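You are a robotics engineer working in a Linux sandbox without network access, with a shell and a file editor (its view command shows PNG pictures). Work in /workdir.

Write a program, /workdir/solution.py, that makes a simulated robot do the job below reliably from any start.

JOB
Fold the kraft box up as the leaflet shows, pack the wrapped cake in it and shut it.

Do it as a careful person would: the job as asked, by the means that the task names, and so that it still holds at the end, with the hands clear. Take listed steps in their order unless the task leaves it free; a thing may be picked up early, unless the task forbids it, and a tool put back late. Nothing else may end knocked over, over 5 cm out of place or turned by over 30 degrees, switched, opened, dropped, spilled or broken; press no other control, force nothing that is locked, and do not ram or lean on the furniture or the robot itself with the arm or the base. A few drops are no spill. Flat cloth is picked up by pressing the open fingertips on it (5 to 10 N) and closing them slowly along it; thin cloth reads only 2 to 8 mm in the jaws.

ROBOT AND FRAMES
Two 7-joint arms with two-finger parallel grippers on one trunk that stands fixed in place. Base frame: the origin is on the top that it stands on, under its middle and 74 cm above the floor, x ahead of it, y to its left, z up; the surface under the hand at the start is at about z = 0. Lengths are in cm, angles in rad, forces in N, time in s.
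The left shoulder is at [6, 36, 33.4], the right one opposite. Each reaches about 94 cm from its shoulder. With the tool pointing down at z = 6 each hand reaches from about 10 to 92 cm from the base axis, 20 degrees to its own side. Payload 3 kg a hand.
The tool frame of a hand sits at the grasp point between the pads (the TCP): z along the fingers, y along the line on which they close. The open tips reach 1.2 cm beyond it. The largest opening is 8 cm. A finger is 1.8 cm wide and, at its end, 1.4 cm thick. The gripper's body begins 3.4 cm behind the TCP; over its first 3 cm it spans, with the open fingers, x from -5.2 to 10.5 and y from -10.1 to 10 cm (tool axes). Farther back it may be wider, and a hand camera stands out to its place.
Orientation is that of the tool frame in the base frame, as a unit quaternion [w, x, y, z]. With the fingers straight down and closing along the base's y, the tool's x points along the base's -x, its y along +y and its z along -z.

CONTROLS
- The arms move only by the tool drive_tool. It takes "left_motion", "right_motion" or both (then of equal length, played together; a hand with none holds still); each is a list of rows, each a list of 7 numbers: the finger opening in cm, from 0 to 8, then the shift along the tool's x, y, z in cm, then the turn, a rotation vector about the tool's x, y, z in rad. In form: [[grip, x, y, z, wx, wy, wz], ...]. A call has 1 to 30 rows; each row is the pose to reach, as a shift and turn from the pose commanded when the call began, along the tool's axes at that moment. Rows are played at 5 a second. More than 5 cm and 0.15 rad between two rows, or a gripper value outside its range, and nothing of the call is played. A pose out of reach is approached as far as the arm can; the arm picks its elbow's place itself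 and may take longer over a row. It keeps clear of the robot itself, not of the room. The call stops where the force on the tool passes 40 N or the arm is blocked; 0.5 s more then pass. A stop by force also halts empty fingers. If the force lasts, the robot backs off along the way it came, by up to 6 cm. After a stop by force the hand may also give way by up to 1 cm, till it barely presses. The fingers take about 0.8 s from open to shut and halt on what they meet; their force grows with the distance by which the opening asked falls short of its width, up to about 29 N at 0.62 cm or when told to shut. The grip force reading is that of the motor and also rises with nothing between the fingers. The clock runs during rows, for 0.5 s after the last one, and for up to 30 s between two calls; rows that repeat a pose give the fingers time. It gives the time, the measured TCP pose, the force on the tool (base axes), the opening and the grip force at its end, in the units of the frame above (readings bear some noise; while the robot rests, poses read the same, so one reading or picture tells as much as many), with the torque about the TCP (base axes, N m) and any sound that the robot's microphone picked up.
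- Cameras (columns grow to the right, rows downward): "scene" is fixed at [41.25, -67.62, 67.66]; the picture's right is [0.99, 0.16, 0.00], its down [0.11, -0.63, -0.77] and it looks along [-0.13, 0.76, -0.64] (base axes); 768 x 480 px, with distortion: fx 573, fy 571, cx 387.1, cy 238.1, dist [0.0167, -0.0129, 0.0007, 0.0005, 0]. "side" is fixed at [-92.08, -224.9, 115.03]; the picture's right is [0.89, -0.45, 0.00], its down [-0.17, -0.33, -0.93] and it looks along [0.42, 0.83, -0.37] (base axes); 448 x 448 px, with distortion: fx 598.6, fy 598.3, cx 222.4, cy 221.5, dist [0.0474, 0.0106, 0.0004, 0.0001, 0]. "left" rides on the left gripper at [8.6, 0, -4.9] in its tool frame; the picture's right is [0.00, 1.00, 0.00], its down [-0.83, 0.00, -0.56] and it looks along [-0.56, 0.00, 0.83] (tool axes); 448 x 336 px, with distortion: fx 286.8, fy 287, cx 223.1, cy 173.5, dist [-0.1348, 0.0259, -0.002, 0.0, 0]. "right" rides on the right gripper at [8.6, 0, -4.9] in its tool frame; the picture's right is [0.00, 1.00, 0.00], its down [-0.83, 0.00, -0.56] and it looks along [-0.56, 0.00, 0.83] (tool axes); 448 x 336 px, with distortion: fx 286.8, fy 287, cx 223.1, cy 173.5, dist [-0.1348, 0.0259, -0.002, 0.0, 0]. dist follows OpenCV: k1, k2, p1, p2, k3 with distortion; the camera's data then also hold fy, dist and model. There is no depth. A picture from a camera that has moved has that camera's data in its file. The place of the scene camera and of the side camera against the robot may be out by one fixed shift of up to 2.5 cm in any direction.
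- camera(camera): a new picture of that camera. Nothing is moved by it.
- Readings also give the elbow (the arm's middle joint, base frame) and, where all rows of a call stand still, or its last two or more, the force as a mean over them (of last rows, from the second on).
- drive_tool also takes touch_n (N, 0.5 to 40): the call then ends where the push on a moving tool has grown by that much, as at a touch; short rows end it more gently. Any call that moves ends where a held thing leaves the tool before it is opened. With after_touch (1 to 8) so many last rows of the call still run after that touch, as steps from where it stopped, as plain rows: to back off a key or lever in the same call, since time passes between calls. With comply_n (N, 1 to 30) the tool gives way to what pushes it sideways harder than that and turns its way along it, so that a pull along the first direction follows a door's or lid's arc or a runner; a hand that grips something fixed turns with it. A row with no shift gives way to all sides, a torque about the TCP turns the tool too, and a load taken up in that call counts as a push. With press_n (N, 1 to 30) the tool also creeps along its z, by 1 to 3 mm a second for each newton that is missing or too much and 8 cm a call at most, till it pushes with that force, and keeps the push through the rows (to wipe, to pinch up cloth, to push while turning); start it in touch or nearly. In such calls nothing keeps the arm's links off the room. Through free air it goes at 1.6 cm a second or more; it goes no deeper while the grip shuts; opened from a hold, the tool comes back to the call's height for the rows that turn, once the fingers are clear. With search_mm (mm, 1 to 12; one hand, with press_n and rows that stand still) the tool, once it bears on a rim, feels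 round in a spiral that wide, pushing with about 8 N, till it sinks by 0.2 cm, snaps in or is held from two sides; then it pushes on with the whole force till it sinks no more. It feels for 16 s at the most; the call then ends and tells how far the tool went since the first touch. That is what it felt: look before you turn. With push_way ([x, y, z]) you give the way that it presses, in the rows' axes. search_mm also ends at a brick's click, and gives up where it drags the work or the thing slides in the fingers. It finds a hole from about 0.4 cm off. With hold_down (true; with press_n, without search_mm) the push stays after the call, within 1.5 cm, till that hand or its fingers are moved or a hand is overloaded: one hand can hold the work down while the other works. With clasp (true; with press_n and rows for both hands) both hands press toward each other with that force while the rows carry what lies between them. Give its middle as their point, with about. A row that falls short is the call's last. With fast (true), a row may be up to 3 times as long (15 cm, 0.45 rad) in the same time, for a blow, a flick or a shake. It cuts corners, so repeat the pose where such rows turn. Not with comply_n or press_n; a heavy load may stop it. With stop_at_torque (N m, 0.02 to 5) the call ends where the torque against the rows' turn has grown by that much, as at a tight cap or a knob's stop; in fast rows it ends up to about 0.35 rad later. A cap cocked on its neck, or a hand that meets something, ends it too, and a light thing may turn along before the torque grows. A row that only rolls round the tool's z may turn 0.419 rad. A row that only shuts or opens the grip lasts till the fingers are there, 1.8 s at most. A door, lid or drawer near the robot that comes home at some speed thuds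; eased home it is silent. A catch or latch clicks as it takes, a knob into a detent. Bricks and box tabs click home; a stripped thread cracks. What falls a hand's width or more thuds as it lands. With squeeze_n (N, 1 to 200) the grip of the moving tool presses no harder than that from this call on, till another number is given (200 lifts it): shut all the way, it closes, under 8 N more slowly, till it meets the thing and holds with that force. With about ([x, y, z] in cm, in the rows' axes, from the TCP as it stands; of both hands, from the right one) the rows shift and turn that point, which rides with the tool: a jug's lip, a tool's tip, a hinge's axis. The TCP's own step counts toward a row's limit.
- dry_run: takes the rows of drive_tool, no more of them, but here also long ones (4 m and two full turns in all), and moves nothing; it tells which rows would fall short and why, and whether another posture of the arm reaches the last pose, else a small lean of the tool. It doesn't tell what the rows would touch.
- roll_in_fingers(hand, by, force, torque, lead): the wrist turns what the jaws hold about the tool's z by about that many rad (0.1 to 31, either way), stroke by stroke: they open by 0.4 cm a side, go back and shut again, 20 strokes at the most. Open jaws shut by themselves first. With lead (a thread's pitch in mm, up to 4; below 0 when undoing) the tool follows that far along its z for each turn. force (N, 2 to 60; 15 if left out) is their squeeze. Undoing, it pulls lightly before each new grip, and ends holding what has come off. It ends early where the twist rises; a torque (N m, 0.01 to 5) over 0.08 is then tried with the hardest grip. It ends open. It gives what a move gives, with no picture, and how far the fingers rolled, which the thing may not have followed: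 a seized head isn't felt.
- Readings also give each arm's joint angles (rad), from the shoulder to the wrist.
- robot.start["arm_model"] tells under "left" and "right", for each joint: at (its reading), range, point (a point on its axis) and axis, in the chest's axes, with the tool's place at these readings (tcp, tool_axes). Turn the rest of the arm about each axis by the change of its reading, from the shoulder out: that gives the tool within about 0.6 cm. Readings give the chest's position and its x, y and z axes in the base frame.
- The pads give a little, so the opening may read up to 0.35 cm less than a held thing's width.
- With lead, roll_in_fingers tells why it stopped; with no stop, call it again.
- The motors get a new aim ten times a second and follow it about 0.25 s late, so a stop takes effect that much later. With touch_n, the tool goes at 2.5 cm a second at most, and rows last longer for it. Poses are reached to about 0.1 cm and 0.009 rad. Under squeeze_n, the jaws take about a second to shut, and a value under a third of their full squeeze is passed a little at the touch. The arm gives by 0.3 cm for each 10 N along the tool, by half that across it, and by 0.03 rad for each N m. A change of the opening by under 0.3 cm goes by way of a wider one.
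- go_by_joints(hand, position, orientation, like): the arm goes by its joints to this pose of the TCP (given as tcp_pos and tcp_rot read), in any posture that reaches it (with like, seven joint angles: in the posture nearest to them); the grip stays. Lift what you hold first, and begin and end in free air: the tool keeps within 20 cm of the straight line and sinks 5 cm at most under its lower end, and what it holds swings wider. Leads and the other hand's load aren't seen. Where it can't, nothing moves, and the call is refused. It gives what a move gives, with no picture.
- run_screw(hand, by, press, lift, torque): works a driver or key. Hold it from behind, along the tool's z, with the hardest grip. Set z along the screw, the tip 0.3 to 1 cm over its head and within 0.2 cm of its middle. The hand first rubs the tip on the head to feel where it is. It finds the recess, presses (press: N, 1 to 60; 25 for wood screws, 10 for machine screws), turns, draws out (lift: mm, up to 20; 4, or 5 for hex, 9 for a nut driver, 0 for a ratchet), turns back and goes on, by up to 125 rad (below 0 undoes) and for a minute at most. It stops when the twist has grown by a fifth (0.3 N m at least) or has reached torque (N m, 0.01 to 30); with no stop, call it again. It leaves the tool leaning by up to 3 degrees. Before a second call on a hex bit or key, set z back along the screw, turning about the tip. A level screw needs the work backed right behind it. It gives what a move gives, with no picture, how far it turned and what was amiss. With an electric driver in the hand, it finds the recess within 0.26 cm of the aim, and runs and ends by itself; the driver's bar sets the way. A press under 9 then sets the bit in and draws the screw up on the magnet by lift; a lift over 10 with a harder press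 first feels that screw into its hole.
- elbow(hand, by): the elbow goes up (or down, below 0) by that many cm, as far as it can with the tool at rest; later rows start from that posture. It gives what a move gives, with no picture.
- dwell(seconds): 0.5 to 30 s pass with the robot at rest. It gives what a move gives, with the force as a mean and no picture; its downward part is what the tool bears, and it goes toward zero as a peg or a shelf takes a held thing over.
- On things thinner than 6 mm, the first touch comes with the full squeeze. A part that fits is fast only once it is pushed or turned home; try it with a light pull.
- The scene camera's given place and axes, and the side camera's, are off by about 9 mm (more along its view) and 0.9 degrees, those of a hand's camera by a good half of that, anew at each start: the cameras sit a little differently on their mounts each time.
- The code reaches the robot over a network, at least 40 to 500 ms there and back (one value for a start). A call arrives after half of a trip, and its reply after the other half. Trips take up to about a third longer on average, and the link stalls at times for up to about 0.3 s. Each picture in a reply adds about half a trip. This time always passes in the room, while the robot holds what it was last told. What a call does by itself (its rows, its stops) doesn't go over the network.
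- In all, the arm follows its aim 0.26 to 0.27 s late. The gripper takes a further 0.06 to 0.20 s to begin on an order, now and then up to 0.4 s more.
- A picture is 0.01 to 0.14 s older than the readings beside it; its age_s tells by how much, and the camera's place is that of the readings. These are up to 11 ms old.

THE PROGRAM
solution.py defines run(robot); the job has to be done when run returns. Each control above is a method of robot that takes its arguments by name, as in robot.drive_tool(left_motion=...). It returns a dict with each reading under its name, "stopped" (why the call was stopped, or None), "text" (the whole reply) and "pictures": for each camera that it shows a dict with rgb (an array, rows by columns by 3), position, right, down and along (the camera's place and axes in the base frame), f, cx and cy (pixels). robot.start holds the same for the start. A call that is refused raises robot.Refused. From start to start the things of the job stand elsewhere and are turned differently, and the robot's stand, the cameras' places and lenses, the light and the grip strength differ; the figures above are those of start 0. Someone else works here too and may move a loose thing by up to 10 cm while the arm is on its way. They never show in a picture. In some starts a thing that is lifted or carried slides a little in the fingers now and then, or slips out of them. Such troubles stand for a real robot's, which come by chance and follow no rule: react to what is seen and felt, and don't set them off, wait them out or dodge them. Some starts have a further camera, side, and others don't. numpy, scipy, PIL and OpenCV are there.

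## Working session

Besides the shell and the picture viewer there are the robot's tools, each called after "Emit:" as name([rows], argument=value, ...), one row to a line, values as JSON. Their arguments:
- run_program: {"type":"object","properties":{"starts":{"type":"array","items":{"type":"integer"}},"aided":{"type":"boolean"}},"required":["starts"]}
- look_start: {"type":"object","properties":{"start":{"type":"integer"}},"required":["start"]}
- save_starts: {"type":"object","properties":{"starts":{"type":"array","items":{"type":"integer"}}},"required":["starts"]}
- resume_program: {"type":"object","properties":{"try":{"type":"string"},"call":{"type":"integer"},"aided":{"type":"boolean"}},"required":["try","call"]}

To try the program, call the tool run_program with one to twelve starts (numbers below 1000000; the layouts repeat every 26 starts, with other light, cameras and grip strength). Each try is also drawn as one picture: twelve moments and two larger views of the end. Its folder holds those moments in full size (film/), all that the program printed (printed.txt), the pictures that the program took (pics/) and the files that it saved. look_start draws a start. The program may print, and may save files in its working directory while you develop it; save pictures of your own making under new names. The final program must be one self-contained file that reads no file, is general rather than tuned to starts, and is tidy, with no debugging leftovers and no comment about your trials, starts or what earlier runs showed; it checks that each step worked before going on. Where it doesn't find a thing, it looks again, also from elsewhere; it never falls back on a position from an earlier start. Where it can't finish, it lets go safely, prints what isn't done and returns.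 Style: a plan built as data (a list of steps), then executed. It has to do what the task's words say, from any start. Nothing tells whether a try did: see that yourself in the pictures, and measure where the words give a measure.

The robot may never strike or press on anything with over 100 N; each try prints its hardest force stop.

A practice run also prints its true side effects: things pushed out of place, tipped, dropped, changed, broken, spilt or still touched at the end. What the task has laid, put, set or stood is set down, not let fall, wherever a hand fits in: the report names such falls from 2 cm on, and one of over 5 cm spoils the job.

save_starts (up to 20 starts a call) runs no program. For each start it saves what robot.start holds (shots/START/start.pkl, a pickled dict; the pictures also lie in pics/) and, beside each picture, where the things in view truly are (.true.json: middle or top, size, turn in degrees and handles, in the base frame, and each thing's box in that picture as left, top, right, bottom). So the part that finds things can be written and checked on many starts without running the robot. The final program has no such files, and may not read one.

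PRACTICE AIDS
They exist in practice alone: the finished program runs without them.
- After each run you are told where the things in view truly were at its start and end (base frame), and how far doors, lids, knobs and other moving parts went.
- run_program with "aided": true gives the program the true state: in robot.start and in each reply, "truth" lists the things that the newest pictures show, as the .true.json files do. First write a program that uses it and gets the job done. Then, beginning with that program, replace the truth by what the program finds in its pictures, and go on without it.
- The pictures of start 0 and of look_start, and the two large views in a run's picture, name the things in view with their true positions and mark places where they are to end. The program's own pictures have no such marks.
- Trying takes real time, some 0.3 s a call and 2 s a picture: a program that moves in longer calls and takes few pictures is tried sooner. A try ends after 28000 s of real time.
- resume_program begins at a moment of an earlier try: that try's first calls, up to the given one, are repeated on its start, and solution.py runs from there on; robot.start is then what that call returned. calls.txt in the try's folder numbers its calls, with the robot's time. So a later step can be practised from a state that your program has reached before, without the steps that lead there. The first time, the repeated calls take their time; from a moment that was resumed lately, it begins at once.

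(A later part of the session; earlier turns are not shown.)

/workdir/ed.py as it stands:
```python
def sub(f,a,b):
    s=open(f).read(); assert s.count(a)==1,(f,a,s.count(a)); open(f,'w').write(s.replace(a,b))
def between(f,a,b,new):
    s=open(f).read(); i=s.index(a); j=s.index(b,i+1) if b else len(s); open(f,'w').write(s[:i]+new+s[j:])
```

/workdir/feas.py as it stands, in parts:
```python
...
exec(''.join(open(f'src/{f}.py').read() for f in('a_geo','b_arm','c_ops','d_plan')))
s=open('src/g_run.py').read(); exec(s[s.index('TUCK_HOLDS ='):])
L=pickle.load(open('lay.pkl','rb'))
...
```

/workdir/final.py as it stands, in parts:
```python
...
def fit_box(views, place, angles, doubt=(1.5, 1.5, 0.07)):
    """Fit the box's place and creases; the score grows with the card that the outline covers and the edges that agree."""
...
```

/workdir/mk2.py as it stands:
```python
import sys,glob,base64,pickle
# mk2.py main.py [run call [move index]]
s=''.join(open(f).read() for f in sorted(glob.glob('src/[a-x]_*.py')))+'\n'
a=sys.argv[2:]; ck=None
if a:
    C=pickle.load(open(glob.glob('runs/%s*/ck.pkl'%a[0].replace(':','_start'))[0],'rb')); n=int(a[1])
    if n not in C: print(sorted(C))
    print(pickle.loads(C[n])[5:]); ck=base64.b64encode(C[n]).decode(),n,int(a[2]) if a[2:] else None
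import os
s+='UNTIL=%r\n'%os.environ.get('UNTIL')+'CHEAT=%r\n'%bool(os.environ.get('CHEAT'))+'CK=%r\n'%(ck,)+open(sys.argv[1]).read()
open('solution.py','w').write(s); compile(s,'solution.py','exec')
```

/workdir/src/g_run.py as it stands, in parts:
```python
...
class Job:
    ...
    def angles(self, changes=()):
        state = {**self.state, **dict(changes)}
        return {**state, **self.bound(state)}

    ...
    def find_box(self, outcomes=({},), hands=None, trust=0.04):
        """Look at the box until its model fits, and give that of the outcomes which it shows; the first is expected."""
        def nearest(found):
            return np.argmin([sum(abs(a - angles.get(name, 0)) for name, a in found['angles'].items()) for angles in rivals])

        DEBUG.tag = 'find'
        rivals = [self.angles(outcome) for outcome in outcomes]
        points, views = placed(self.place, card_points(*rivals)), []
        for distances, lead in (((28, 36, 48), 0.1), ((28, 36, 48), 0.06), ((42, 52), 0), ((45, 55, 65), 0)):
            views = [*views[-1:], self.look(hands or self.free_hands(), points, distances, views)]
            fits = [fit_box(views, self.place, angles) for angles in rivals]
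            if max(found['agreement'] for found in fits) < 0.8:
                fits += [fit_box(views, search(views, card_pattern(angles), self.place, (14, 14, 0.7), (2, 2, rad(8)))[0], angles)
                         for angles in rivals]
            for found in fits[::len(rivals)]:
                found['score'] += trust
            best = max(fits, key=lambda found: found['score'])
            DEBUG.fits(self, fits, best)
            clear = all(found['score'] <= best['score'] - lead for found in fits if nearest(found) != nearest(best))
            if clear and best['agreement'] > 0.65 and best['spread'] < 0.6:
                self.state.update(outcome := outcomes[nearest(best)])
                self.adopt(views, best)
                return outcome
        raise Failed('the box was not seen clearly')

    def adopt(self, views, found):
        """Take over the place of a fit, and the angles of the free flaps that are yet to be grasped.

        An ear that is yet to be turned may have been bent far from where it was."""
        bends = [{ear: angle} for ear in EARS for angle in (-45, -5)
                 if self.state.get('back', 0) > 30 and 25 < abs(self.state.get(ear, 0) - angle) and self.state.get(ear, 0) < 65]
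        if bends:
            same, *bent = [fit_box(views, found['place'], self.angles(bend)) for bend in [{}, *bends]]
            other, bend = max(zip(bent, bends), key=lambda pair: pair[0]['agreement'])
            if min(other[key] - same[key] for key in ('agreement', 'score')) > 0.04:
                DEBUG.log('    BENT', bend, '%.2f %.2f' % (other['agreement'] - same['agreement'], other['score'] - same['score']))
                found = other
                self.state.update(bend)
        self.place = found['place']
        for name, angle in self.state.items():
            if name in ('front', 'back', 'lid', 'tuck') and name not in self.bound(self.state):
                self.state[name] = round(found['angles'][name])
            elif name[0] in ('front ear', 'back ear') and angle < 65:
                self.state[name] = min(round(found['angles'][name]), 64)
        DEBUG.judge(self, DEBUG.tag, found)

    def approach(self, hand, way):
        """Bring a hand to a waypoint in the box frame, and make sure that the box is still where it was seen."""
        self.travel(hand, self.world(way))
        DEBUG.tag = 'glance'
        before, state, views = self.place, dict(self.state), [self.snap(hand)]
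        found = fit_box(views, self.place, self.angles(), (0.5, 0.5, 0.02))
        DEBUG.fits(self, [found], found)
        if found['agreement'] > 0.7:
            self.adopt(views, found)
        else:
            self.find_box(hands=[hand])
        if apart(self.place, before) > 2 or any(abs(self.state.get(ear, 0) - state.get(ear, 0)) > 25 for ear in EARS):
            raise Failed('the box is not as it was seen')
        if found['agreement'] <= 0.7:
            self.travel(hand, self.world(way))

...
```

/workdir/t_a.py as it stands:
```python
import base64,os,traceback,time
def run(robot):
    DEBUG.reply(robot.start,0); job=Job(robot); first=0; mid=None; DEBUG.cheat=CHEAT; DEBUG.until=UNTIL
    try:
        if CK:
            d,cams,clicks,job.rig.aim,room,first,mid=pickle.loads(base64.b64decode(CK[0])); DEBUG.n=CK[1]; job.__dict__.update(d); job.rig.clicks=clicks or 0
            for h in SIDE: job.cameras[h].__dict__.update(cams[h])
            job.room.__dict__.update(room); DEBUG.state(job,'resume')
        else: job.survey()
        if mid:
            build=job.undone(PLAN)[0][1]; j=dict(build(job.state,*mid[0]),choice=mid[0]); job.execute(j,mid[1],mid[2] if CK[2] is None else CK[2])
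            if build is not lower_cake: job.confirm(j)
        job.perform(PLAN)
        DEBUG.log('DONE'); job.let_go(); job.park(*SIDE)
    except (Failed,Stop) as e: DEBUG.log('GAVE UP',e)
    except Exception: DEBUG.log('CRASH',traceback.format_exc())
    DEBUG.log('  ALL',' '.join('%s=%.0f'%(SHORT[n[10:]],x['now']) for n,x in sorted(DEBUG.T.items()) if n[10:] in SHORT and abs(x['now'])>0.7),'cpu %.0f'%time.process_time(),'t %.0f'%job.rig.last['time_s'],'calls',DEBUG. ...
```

```bash
cd /workdir && cat lg.sh; for s in 165 169 174; do echo == $s; grep -n "FAILED\|!!.*stop\|refused" runs/075_start$s/log.txt | grep -v touch | cut -c1-170 | head -30; done
```

```text
#!/bin/bash
# lg.sh run:start range
sed -n "$2p" runs/${1/:/_start}/log.txt | grep -v "   travel " | sed 's/np.float64//g; s/np.int64//g; s/  */ /g; s/\([0-9]\)\.\([] ]\)/\1\2/g; s/ t=[0-9]*//; s/ t0 / /; s/hand out of reach, approached as far as the arm can//' | python3 -c "
import sys,re
last={}
for l in sys.stdin:
    l=l.rstrip()
    if '|' in l and ' q3 ' in l:
        a,b=l.split('|',1); bx=b[b.index('box'):] if 'box' in b else b[b.index('q3'):]
        d=dict(re.findall(r'(\w+)=(-?\d+)',b)); ch=' '.join(k+'='+v for k,v in d.items() if abs(int(v)-int(last.get(k,0)))>2)
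        for k,v in d.items():
            if abs(int(v)-int(last.get(k,0)))>2: last[k]=v
        l=a+'| '+ch+' '+(bx if '$3' else re.sub(' ?q3.*','',bx))
    print(l[:230])
"
== 165
43:   !! stopped in row 2 (left hand): the force on the tool passed its limit at 40 N (the readings are from after the stop); the commanded pose is now the measured one
45:FAILED a hand was stopped on its way
348:   !! stopped in row 2 (left hand): the held thing left the tool; the commanded pose is now the measured one
459:   refused go_by_joints it found no way there; nothing moved
461:   refused go_by_joints it found no way there; nothing moved
463:   refused go_by_joints it found no way there; nothing moved
465:   refused go_by_joints it found no way there; nothing moved
466:FAILED the robot refuses the way for an arm
520:   !! stopped in row 13 (right hand): the force on the tool passed its limit at 46 N (the readings are from after the stop) (hand on the other arm); the commanded pos
522:FAILED a hand was stopped on its way
== 169
288:FAILED there is no clear way for an arm
364:FAILED there is no clear way for an arm
498:FAILED the fold has not taken
523:FAILED the fold has not taken
546:FAILED the fold has not taken
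569:FAILED the fold has not taken
592:FAILED the fold has not taken
615:FAILED the fold has not taken
== 174
209:FAILED a hand was stopped on its way
239:FAILED the ear is not between the fingers
266:FAILED the box is not as it was seen
482:FAILED a hand was stopped on its way
608:   !! stopped in row 29 (right hand): the force on the tool passed its limit at 43 N (the readings are from after the stop) (hand on the other arm); the commanded pos
610:FAILED a hand was stopped on its way
651:FAILED the fold has not taken
677:FAILED the fold has not taken
681:FAILED there is no place with room for it
```

```bash
cd /workdir && sed -n 34,48p runs/075_start165/log.txt | cut -c1-250; echo; sed -n 452,470p runs/075_start165/log.txt | cut -c1-200; echo; sed -n 280,292p runs/075_start169/log.txt | cut -c1-200; echo;  sed -n 356,368p runs/075_start169/log.txt | cut -c1-200; echo; sed -n 200,211p runs/075_start174/log.txt | cut -c1-250; echo; sed -n 474,484p runs/075_start174/log.txt | cut -c1-250
```

```text
   travel right 0 [[19.9, 11.3, 44.9, 34.7, 40.8, 12.0], [4.9, 21.6, 6.8, 7.3, 15.8, 12.0]] 
    fits glance *10.88/0.91 sd 0.39 err [-0.07  0.07 -0.18] 
 58 enter  r [-4.3 14.3  8.7] F [ 1.  1. -0.] g=3.98 |  box [-0.1  0.1 -0.2] t0 t=149 q3 0.00 -0.32 gap 16.8 real 16.8 dev 0.1 0.1
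   ?? arms 20.0 32/21 | l body 19.7 #30 at [-12.  28.  60.] q [-0.44 -0.89  0.    2.75  0.    1.28 -0.43] | r body 4.6 #11 at [21. 24. 10.] q [ 1.54  0.72 -0.4   2.1  -0.79  0.04  1.52]
 61 press  r [-4.4 14.4  1.7] F [ 3. -2. 14.] g=3.98 |  box [0. 0. 0.] t0 t=155 q3 0.00 -0.40 gap 20.1 real 20.1 dev 0.1 1.9
   travel left 0 [[19.7, 11.4, 35.7, 34.7, 19.1, 12.0], [18.0, 8.2, 6.5, 6.9, 5.9, 12.0]] 
    fits glance *3.76/0.90 sd 0.30 err [0.01 0.13 0.05] 
 64 enter  l [-4.4 33.6  8.2] F [-1. -0. -0.] g=0.02 |  box [0.  0.1 0. ] t0 t=161 q3 0.08 -0.40 gap 7.1 real 7.0 dev 0.3 1.9
 71 settle l [-4.4 33.6  1.3] F [ 1. -0. -0.] g=0.02 |  box [ 0.   0.1 -0.2] t0 t=173 q3 0.00 -0.40 gap 4.6 real 4.6 dev 0.3 1.9
   !! stopped in row 2 (left hand): the force on the tool passed its limit at 40 N (the readings are from after the stop); the commanded pose is now the measured one
   ?? arms 4.5 24/18 | l body 15.1 #24 at [35. 24. 22.] q [ 0.14  0.38  0.    2.69 -0.03  0.07 -2.43] | r body 4.6 #11 at [21. 24. 10.] q [ 1.54  0.72 -0.39  2.1  -0.78  0.04  1.51]
FAILED a hand was stopped on its way
   travel right 3 [[4.3, 23.6, 5.6, 6.2, 6.1, 12.0], [19.8, 11.3, 45.9, 34.7, 51.9, 12.0]] 
   travel left 0 [[17.8, 7.7, 6.0, 6.4, 52.0, 12.0], [19.8, 11.3, 36.5, 34.7, 40.9, 12.0]] 
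   travel left 0 [[19.6, 11.5, 36.6, 34.7, 40.7, 12.0], [25.1, 5.7, 35.9, 36.5, 30.1, 12.0]] 

572 take1  r [-4.3 21.4 11.9] F [-0.  1.  1.] g=0.19 | B=84 lbe=90 li=92 lw=94 lo=90 lt=87 L=-84 rbe=90 ri=92 rw=-9 rt=87 T=62 box [-0.1 -0.3  0.2] t0 t=1445 q3 -0.00 -0.10 gap 45.6 real 45.7 dev 0.1 
577 take3  r [-4.2 20.7 12.6] F [-0.  1.  0.] g=0.19 | B=84 lbe=90 li=92 lw=94 lo=90 lt=87 L=-82 rbe=90 ri=92 rw=-9 rt=87 T=66 box [-0.1  0.   0.2] t0 t=1453 q3 -0.00 -0.08 gap 43.4 real 43.5 dev 0.1 
577 slid   r [-4.2 20.7 12.6] F [-0.  1.  0.] g=0.19 | B=84 lbe=90 li=92 lw=94 lo=90 lt=87 L=-82 rbe=90 ri=92 rw=-9 rt=87 T=66 box [-0.1  0.   0.2] t0 t=1453 q3 -0.00 -0.08 gap 43.4 real 43.5 dev 0.1 
   travel left 0 [[19.9, 11.3, 37.5, 34.6, 42.5, 12.0], [23.9, 10.5, 23.7, 31.7, 11.5, 12.0]] 
    fits find *4.35/0.94 sd 0.23 err [-0.17 -0.23 -0.08] rw+9 lbe-6
   room here 1.6
   travel left 1 [[23.8, 10.5, 23.6, 31.7, 11.5, 12.0], [4.9, 21.1, 4.1, 9.9, 17.8, 12.0]] 
   refused go_by_joints it found no way there; nothing moved
   travel left 0 [[23.8, 10.5, 23.6, 31.7, 11.5, 12.0], [5.5, 22.4, 5.5, 9.9, 19.7, 12.0]] tight
   refused go_by_joints it found no way there; nothing moved
   travel left 1 [[23.8, 10.5, 23.6, 31.7, 11.5, 12.0], [4.9, 21.1, 4.1, 9.9, 17.8, 12.0]] 
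   refused go_by_joints it found no way there; nothing moved
   travel left 1 [[23.8, 10.5, 23.6, 31.7, 11.5, 12.0], [5.5, 22.4, 5.5, 9.9, 19.7, 12.0]] tight
   refused go_by_joints it found no way there; nothing moved
FAILED the robot refuses the way for an arm
   travel right 1 [[20.9, 3.3, 3.8, 15.7, 19.5, 12.0], [19.8, 11.3, 35.9, 34.7, 33.4, 12.0]] 
   travel left 0 [[24.4, 8.8, 25.6, 33.3, 33.3, 12.0], [19.8, 11.3, 37.4, 34.7, 40.8, 12.0]] 
   travel left 0 [[19.8, 11.4, 37.4, 34.7, 40.8, 12.0], [22.1, 10.5, 24.1, 31.7, 31.2, 12.0]] 
    fits find 4.33/0.77 *4.40/0.83 sd 0.18 err [-0.02 -0.08  0.5 ] rw+9

   travel left 0 [[15.2, 12.0, 19.8, 26.0, 23.8, 12.0], [19.8, 10.9, 27.5, 34.7, 22.8, 12.0]] 
   mend 2.1 bow 0.1 [ 0.16 -0.   -0.17 -0.01  0.1   0.05 -0.05]
343 slid   r [ 4.3 20.7 12.5] F [0. 0. 1.] g=0.17 | B=84 lbe=90 li=92 lw=-7 lo=90 lt=87 L=-82 rbe=77 rfe=81 rw=-4 rt=1 T=65 box [-0.1 -0.1  0.2] t0 t=744 q3 0.00 0.00 gap 27.0 real 27.0 dev 0.1 0.7
343 slid   r [ 4.3 20.7 12.5] F [0. 0. 1.] g=0.17 | B=84 lbe=90 li=92 lw=-7 lo=90 lt=87 L=-82 rbe=77 rfe=81 rw=-4 rt=1 T=65 box [-0.1 -0.1  0.2] t0 t=744 q3 0.00 0.00 gap 27.0 real 27.0 dev 0.1 0.7
   travel left 0 [[19.8, 10.8, 30.7, 34.7, 26.0, 12.0], [18.3, 11.8, 21.5, 30.6, 9.0, 12.0]] 
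    fits find *6.23/0.96 sd 0.17 err [-0.06  0.14  0.13] lw+6
   room here 1.1
346 go     r [ 4.4 19.2 16.7] F [ 1. -1.  0.] g=0.17 | B=84 lbe=90 li=92 lw=-7 lo=90 lt=87 L=-65 rbe=77 rfe=81 rw=-4 rt=1 T=55 box [-0.1  0.   0.1] t1 t=748 q3 -0.01 -0.01 gap 7.0 real 6.9 dev 0.1 1.0
FAILED there is no clear way for an arm
   travel left 0 [[18.3, 11.8, 22.8, 30.5, 15.1, 12.0], [19.8, 10.9, 30.6, 34.7, 30.1, 12.0]] 
   travel right 1 [[29.4, 1.5, 3.8, 14.8, 30.2, 12.0], [19.8, 10.9, 52.3, 34.7, 40.9, 12.0]] 
   travel right 0 [[19.7, 11.1, 52.4, 34.7, 40.8, 12.0], [28.2, 15.0, 17.3, 26.2, 30.1, 12.0]] 
    fits find *4.51/0.94 4.08/0.81 3.77/0.72 3.19/0.60 3.17/0.60 3.30/0.69 sd 0.31 err [ 0.01 -0.07  0.68] lw+6

   ?? arms 58.4 31/32 | l body 19.9 #30 at [-12.  28.  60.] q [-0.43 -0.89  0.    2.75 -0.    1.28 -0.43] | r body 16.5 #23 at [ 33. -49.  26.] q [-0.6   0.22  0.15  2.74  0.04  0.38 -2.93]
   travel right 0 [[20.7, 5.3, 52.2, 9.7, 55.5, 12.0], [24.3, 7.0, 55.1, 19.8, 50.6, 12.0]] 
    tray 0.67/0.70 [ 19.7 -59.2  48.9]
    cake 0.89 [ 0.04  0.03 -0.02]
pick 3.8 right (0, -1, 0, 0) [49.78402199]
   travel right 0 [[24.4, 7.0, 55.2, 19.8, 50.7, 12.0], [15.7, 5.5, 47.7, 9.8, 54.4, 12.0]] 
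    cake 0.85 [0.01 0.04 0.1 ]
430 cake   r [ 56.5 -42.2   4.2] F [-1. -1.  0.] g=5.59 | B=85 lbe=90 lfe=90 li=92 lw=-6 lo=90 lt=87 L=-86 rw=-4 T=54 box [ 0.1  0.1 -0. ] t0 t=929 q3 0.00 0.00 gap 57.9 real 57.9 dev 0.0 0.4
FAILED there is no clear way for an arm
   travel right 0 [[13.8, 5.5, 46.3, 3.3, 55.7, 12.0], [13.9, 5.5, 46.4, 3.3, 55.7, 12.0]] 
   ?? arms 57.9 31/32 | l body 19.9 #30 at [-12.  28.  60.] q [-0.43 -0.89  0.    2.75 -0.    1.28 -0.43] | r body 12.1 #23 at [ 29. -46.  25.] q [-0.4   0.21 -0.02  2.86  0.    0.08 -2.86]
   travel right 1 [[15.9, 5.5, 47.8, 9.9, 54.5, 12.0], [15.5, 17.0, 13.5, 21.2, 17.4, 12.0]] 
    fits find *6.71/0.93 sd 0.19 err [ 0.    0.29 -0.44] 

   travel right 1 [[19.8, 7.5, 43.4, 34.7, 43.2, 12.0], [18.6, 7.4, 26.9, 40.4, 6.6, 12.0]] 
    fits find *4.02/0.83 sd 0.22 err [0.09 0.1  0.34] lw+8
    BENT {('back ear', 1): -45} 0.09 0.09
   room here 1.5
278 go     l [-4.  20.5 12.6] F [ 0.  0. -0.] g=0.16 | B=75 F=86 lbe=76 lw=-9 L=-72 rfe=81 T=64 box [0.1 1.2 0.3] t0 t=571 q3 0.38 0.03 gap 7.5 real 7.6 dev 0.2 0.5
   travel right 1 [[18.5, 7.3, 26.7, 40.3, 6.6, 12.0], [12.6, 15.1, 4.0, 12.0, 5.2, 12.0]] 
    fits glance *9.66/0.84 sd 0.22 err [0.13 0.11 0.49] rbe-48 lw+9
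282 enter  r [11.1 10.9 13.4] F [-0. -2. -0.] g=7.07 | B=75 F=86 lbe=76 lw=-9 L=-72 rfe=81 T=64 box [0.1 0.1 0.5] t0 t=576 q3 0.38 -0.01 gap 6.1 real 6.2 dev 0.2 0.2
   ?? arms 6.5 2/3 | l body 11.5 #17 at [29. 26. 14.] q [ 0.21 -0.14  0.39  2.88  1.21  0.64 -1.68] | r body 11.0 #24 at [14. -6. 30.] q [ 1.03  0.09  0.01  2.78  0.08  0.3  -1.76]
FAILED a hand was stopped on its way
   travel left 0 [[15.2, 6.1, 4.5, 11.6, 10.0, 12.0], [19.8, 7.5, 37.1, 34.7, 28.7, 12.0]] 
   travel right 0 [[12.7, 16.7, 7.3, 13.7, 28.7, 12.0], [19.8, 7.5, 44.1, 34.7, 40.8, 12.0]] 

   ?? arms 43.2 24/26 | l body 19.7 #30 at [-12.  28.  60.] q [-0.44 -0.89  0.    2.75  0.    1.28 -0.43] | r body 14.2 #2 at [ 30. -20.   9.] q [ 0.57  0.28 -0.01  2.64  1.1   0.71  0.34]
   travel right 0 [[15.2, 4.1, 12.2, 8.4, 44.5, 12.0], [19.9, 10.5, 18.1, 19.0, 43.2, 12.0]] 
    tray 0.87/0.85 [ 27.  -28.9  28.1]
    cake 0.89 [ 0.08 -0.05  0.08]
pick 4.8 right (0, -1, 0, 0) [3.77129083]
   travel right 0 [[19.9, 10.5, 18.1, 19.0, 43.1, 12.0], [14.3, 5.5, 9.3, 9.8, 37.5, 12.0]] 
    cake 0.75 [-0.02 -0.14 -0.15]
   ?? arms 39.5 32/25 | l body 19.7 #30 at [-12.  28.  60.] q [-0.44 -0.89  0.    2.75  0.    1.28 -0.43] | r body 13.4 #23 at [ 26. -18.  26.] q [ 0.74  0.16 -0.02  2.85  0.04  0.12 -1.65]
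FAILED a hand was stopped on its way
   travel right 0 [[14.3, 6.3, 9.9, 10.7, 37.6, 12.0], [20.2, 17.2, 13.5, 21.3, 30.4, 12.0]] 
    fits find *7.30/0.94 sd 0.18 err [ 0.11 -0.02 -0.27] 
```

```bash
cd /workdir && grep -B1 -A4 "BENT" runs/07[0-9]_start*/log.txt runs/06[6-9]_start*/log.txt | grep "BENT\|fits" | cut -c6-170 | head -70
```

```text
073_start137/log.txt-    fits find *3.83/0.68 3.82/0.68 sd 0.27 err [0.1  0.27 0.14] lw+8 rfe+50
073_start137/log.txt:    BENT {('front ear', 1): -45} 0.07 0.15
073_start137/log.txt-    fits glance *3.51/0.94 sd 0.45 err [ 0.05  0.4  -0.32] lw+8
073_start137/log.txt-    fits find *2.91/0.90 sd 0.21 err [-0.03  0.03  0.13] lw+8 F-7
073_start137/log.txt:    BENT {('front ear', 1): -5} 0.05 0.06
073_start137/log.txt-    fits find 8.55/0.73 *8.55/0.73 sd 0.15 err [0.04 0.02 0.54] lw+8 rfe+53
073_start137/log.txt:    BENT {('front ear', 1): -45} 0.05 0.19
073_start137/log.txt-    fits find *2.94/0.90 sd 0.21 err [ 0.    0.03 -0.16] F-7
073_start137/log.txt:    BENT {('front ear', 1): -5} 0.05 0.07
073_start137/log.txt-    fits glance *6.90/0.67 sd 0.36 err [-0.15  0.43 -0.81] rfe+51
073_start137/log.txt-    fits find *3.17/0.82 sd 0.26 err [0.07 0.16 0.1 ] 
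073_start137/log.txt:    BENT {('front ear', 1): -45} 0.08 0.15
075_start164/log.txt-    fits glance *8.87/0.72 sd 0.36 err [0.14 0.16 0.04] 
075_start164/log.txt:    BENT {('back ear', -1): -45} 0.17 0.49
075_start164/log.txt-    fits find *4.82/0.86 sd 0.19 err [ 0.01 -0.15 -0.17] lbe-44
075_start164/log.txt:    BENT {('back ear', -1): -5} 0.09 0.19
075_start164/log.txt-    fits glance *10.47/0.83 sd 0.35 err [0.02 0.28 0.39] 
075_start174/log.txt-    fits find *4.02/0.83 sd 0.22 err [0.09 0.1  0.34] lw+8
075_start174/log.txt:    BENT {('back ear', 1): -45} 0.09 0.09
075_start174/log.txt-    fits glance *9.66/0.84 sd 0.22 err [0.13 0.11 0.49] rbe-48 lw+9
075_start174/log.txt-    fits find *4.05/0.87 sd 0.23 err [ 0.18 -0.08  0.05] lw+8 rbe+51
075_start174/log.txt:    BENT {('back ear', 1): -5} 0.05 0.10
```

```bash
cd /workdir && grep -n "FAILED\|BENT\|^CK" runs/073_start137/log.txt | cut -c1-110 | sed -n 1,22p; grep -n "FAILED\|BENT\|^CK" runs/075_start164/log.txt | cut -c1-110 | sed -n 1,14p; cat sm.py
```

```text
27:CK 58 lift_flap {}
59:CK 103 lift_flap {'front': 54}
100:CK 165 raise_walls {'front': 57, 'tuck': 63}
134:CK 204 turn_ear {'front': 96, 'tuck': 60, ('front ear', 1): -7, ('front ear', -1): -7, 'back': 66, 'lid': 
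157:CK 226 turn_ear {'front': 87, 'tuck': 60, ('front ear', 1): -6, ('front ear', -1): 81, 'back': 66, 'lid': 
187:CK 266 turn_ear {'front': 87, 'tuck': 55, ('front ear', 1): -4, ('front ear', -1): 81, 'back': 66, 'lid': 
197:    BENT {('front ear', 1): -45} 0.07 0.15
207:    BENT {('front ear', 1): -5} 0.05 0.06
223:    BENT {('front ear', 1): -45} 0.05 0.19
224:FAILED the box is not as it was seen
229:CK 313 turn_ear {'front': 89, 'tuck': 52, ('front ear', 1): -54, ('front ear', -1): 81, 'back': 63, 'lid':
243:    BENT {('front ear', 1): -5} 0.05 0.07
250:    BENT {('front ear', 1): -45} 0.08 0.15
251:FAILED the box is not as it was seen
256:CK 347 turn_ear {'front': 86, 'tuck': 55, ('front ear', 1): -53, ('front ear', -1): 81, 'back': 65, 'lid':
284:CK 380 turn_ear {'front': 78, 'tuck': 54, ('front ear', 1): 81, ('front ear', -1): 81, 'back': 65, 'lid': 
317:CK 425 roll_side {'front': 86, 'tuck': 52, ('front ear', 1): 81, ('front ear', -1): 81, 'back': 66, 'lid':
379:CK 490 roll_side {'front': 83, 'tuck': 54, ('front ear', 1): 90, ('front ear', -1): 81, 'back': 85, 'lid':
440:CK 561 lower_cake {'front': 85, 'tuck': 53, ('front ear', 1): 90, ('front ear', -1): 90, 'back': 85, 'lid'
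469:CK 596 fold_wing {'front': 84, 'tuck': 56, ('front ear', 1): 90, ('front ear', -1): 90, 'back': 85, 'lid':
498:CK 639 fold_wing {'front': 89, 'tuck': 53, ('front ear', 1): 90, ('front ear', -1): 90, 'back': 84, 'lid':
531:CK 690 shut_lid {'front': 89, 'tuck': 54, ('front ear', 1): 90, ('front ear', -1): 90, 'back': 85, 'lid': 
27:CK 60 lift_flap {}
60:CK 105 lift_flap {'front': 55}
103:CK 170 raise_walls {'front': 55, 'tuck': 62}
141:CK 214 turn_ear {'front': 94, 'tuck': 60, ('front ear', 1): -13, ('front ear', -1): -14, 'back': 66, 'lid'
156:CK 227 turn_ear {'front': 91, 'tuck': 60, ('front ear', 1): 81, ('front ear', -1): -15, 'back': 66, 'lid':
167:    BENT {('back ear', -1): -45} 0.17 0.49
168:FAILED the box is not as it was seen
173:CK 247 turn_ear {'front': 88, 'tuck': 57, ('front ear', 1): 81, ('front ear', -1): -14, 'back': 64, 'lid':
184:    BENT {('back ear', -1): -5} 0.09 0.19
198:CK 278 turn_ear {'front': 87, 'tuck': 56, ('front ear', 1): 81, ('front ear', -1): -14, 'back': 63, 'lid':
218:CK 300 turn_ear {'front': 86, 'tuck': 56, ('front ear', 1): 81, ('front ear', -1): 81, 'back': 63, 'lid': 
245:CK 338 roll_side {'front': 87, 'tuck': 57, ('front ear', 1): 81, ('front ear', -1): 81, 'back': 63, 'lid':
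295:CK 395 roll_side {'front': 86, 'tuck': 56, ('front ear', 1): 90, ('front ear', -1): 81, 'back': 85, 'lid':
347:CK 458 lower_cake {'front': 84, 'tuck': 55, ('front ear', 1): 90, ('front ear', -1): 90, 'back': 85, 'lid'
import sys,glob,re,os
# sm.py [run] : failures per start, with the lines before
n=sys.argv[1] if sys.argv[1:] else sorted(os.listdir('runs'))[-1][:3]; ctx=int(sys.argv[2]) if sys.argv[2:] else 1
for d in sorted(glob.glob('runs/%s_*'%n)):
    L=[re.sub(r' q3 .*| +(?= )|np.float64|np.int64','',l.rstrip()) for l in open(d+'/log.txt')]; step=''; print('##',d[9:],len(L),'lines')
    for i,l in enumerate(L):
        if l.startswith('CK'): step=l
        if l.startswith(('FAILED','GAVE','CRASH','DONE','EXCUSED')):
            print(' ',i+1,step,'>',l[:150])
            if l.startswith('CRASH'): print('     ',*L[-5:-1],sep='\n      ')
            elif l.startswith(('FAILED','GAVE UP ')) and l!='GAVE UP':
                for k in L[max(0,i-ctx):i]:
                    if not k.startswith('FAILED'): print('       ',k[:190])
        elif '!!' in l and re.search('leant|struck|knock|thud|touch(ed|es)|moved by|Someone',l): print(' ',i+1,step,l[:150])
```

```bash
cd /workdir && cat > /tmp/e4.py <<'E'
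from ed import *
f='src/g_run.py'
sub(f,"""                self.state.update(outcome := outcomes[nearest(best)])
                self.adopt(views, best)
                return outcome
""","""                outcome = outcomes[nearest(best)]
                bend, best = self.bent_ear(views, best, outcome)
                if not bend or len(views) > 1:
                    self.state.update({**outcome, **bend})
                    self.adopt(best)
                    return outcome
""")
between(f,"    def adopt(self, views, found):","        self.place = found['place']\n",'''    def bent_ear(self, views, found, outcome):
        """The bend that the pictures show, if an ear that is yet to be turned is far from where it was, and the best fit."""
        state = {**self.state, **outcome}
        bends = [{ear: angle} for ear in EARS for angle in (-45, -5)
                 if state.get('back', 0) > 30 and 25 < abs(state.get(ear, 0) - angle) and state.get(ear, 0) < 65]
        if bends:
            same, *bent = [fit_box(views, found['place'], self.angles({**outcome, **bend})) for bend in [{}, *bends]]
            other, bend = max(zip(bent, bends), key=lambda pair: pair[0]['agreement'])
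            if min(other[key] - same[key] for key in ('agreement', 'score')) > 0.04:
                DEBUG.log('    BENT', len(views), bend, '%.2f %.2f' % (other['agreement'] - same['agreement'], other['score'] - same['score']))
                return bend, other
        return {}, found

    def adopt(self, found):
        """Take over the place of a fit, and the angles of the free flaps that are yet to be grasped."""
''')
sub(f,"""        if found['agreement'] > 0.7:
            self.adopt(views, found)
        else:""","""        if sure := found['agreement'] > 0.7 and not self.bent_ear(views, found, {})[0]:
            self.adopt(found)
        else:""")
sub(f,"        if found['agreement'] <= 0.7:\n","        if not sure:\n")
E
PYTHONPATH=. python3 /tmp/e4.py && grep -n "adopt" src/*.py && python3 mk2.py t_a.py
```

```text
src/g_run.py:192:                    self.adopt(best)
src/g_run.py:209:    def adopt(self, found):
src/g_run.py:227:            self.adopt(found)
```

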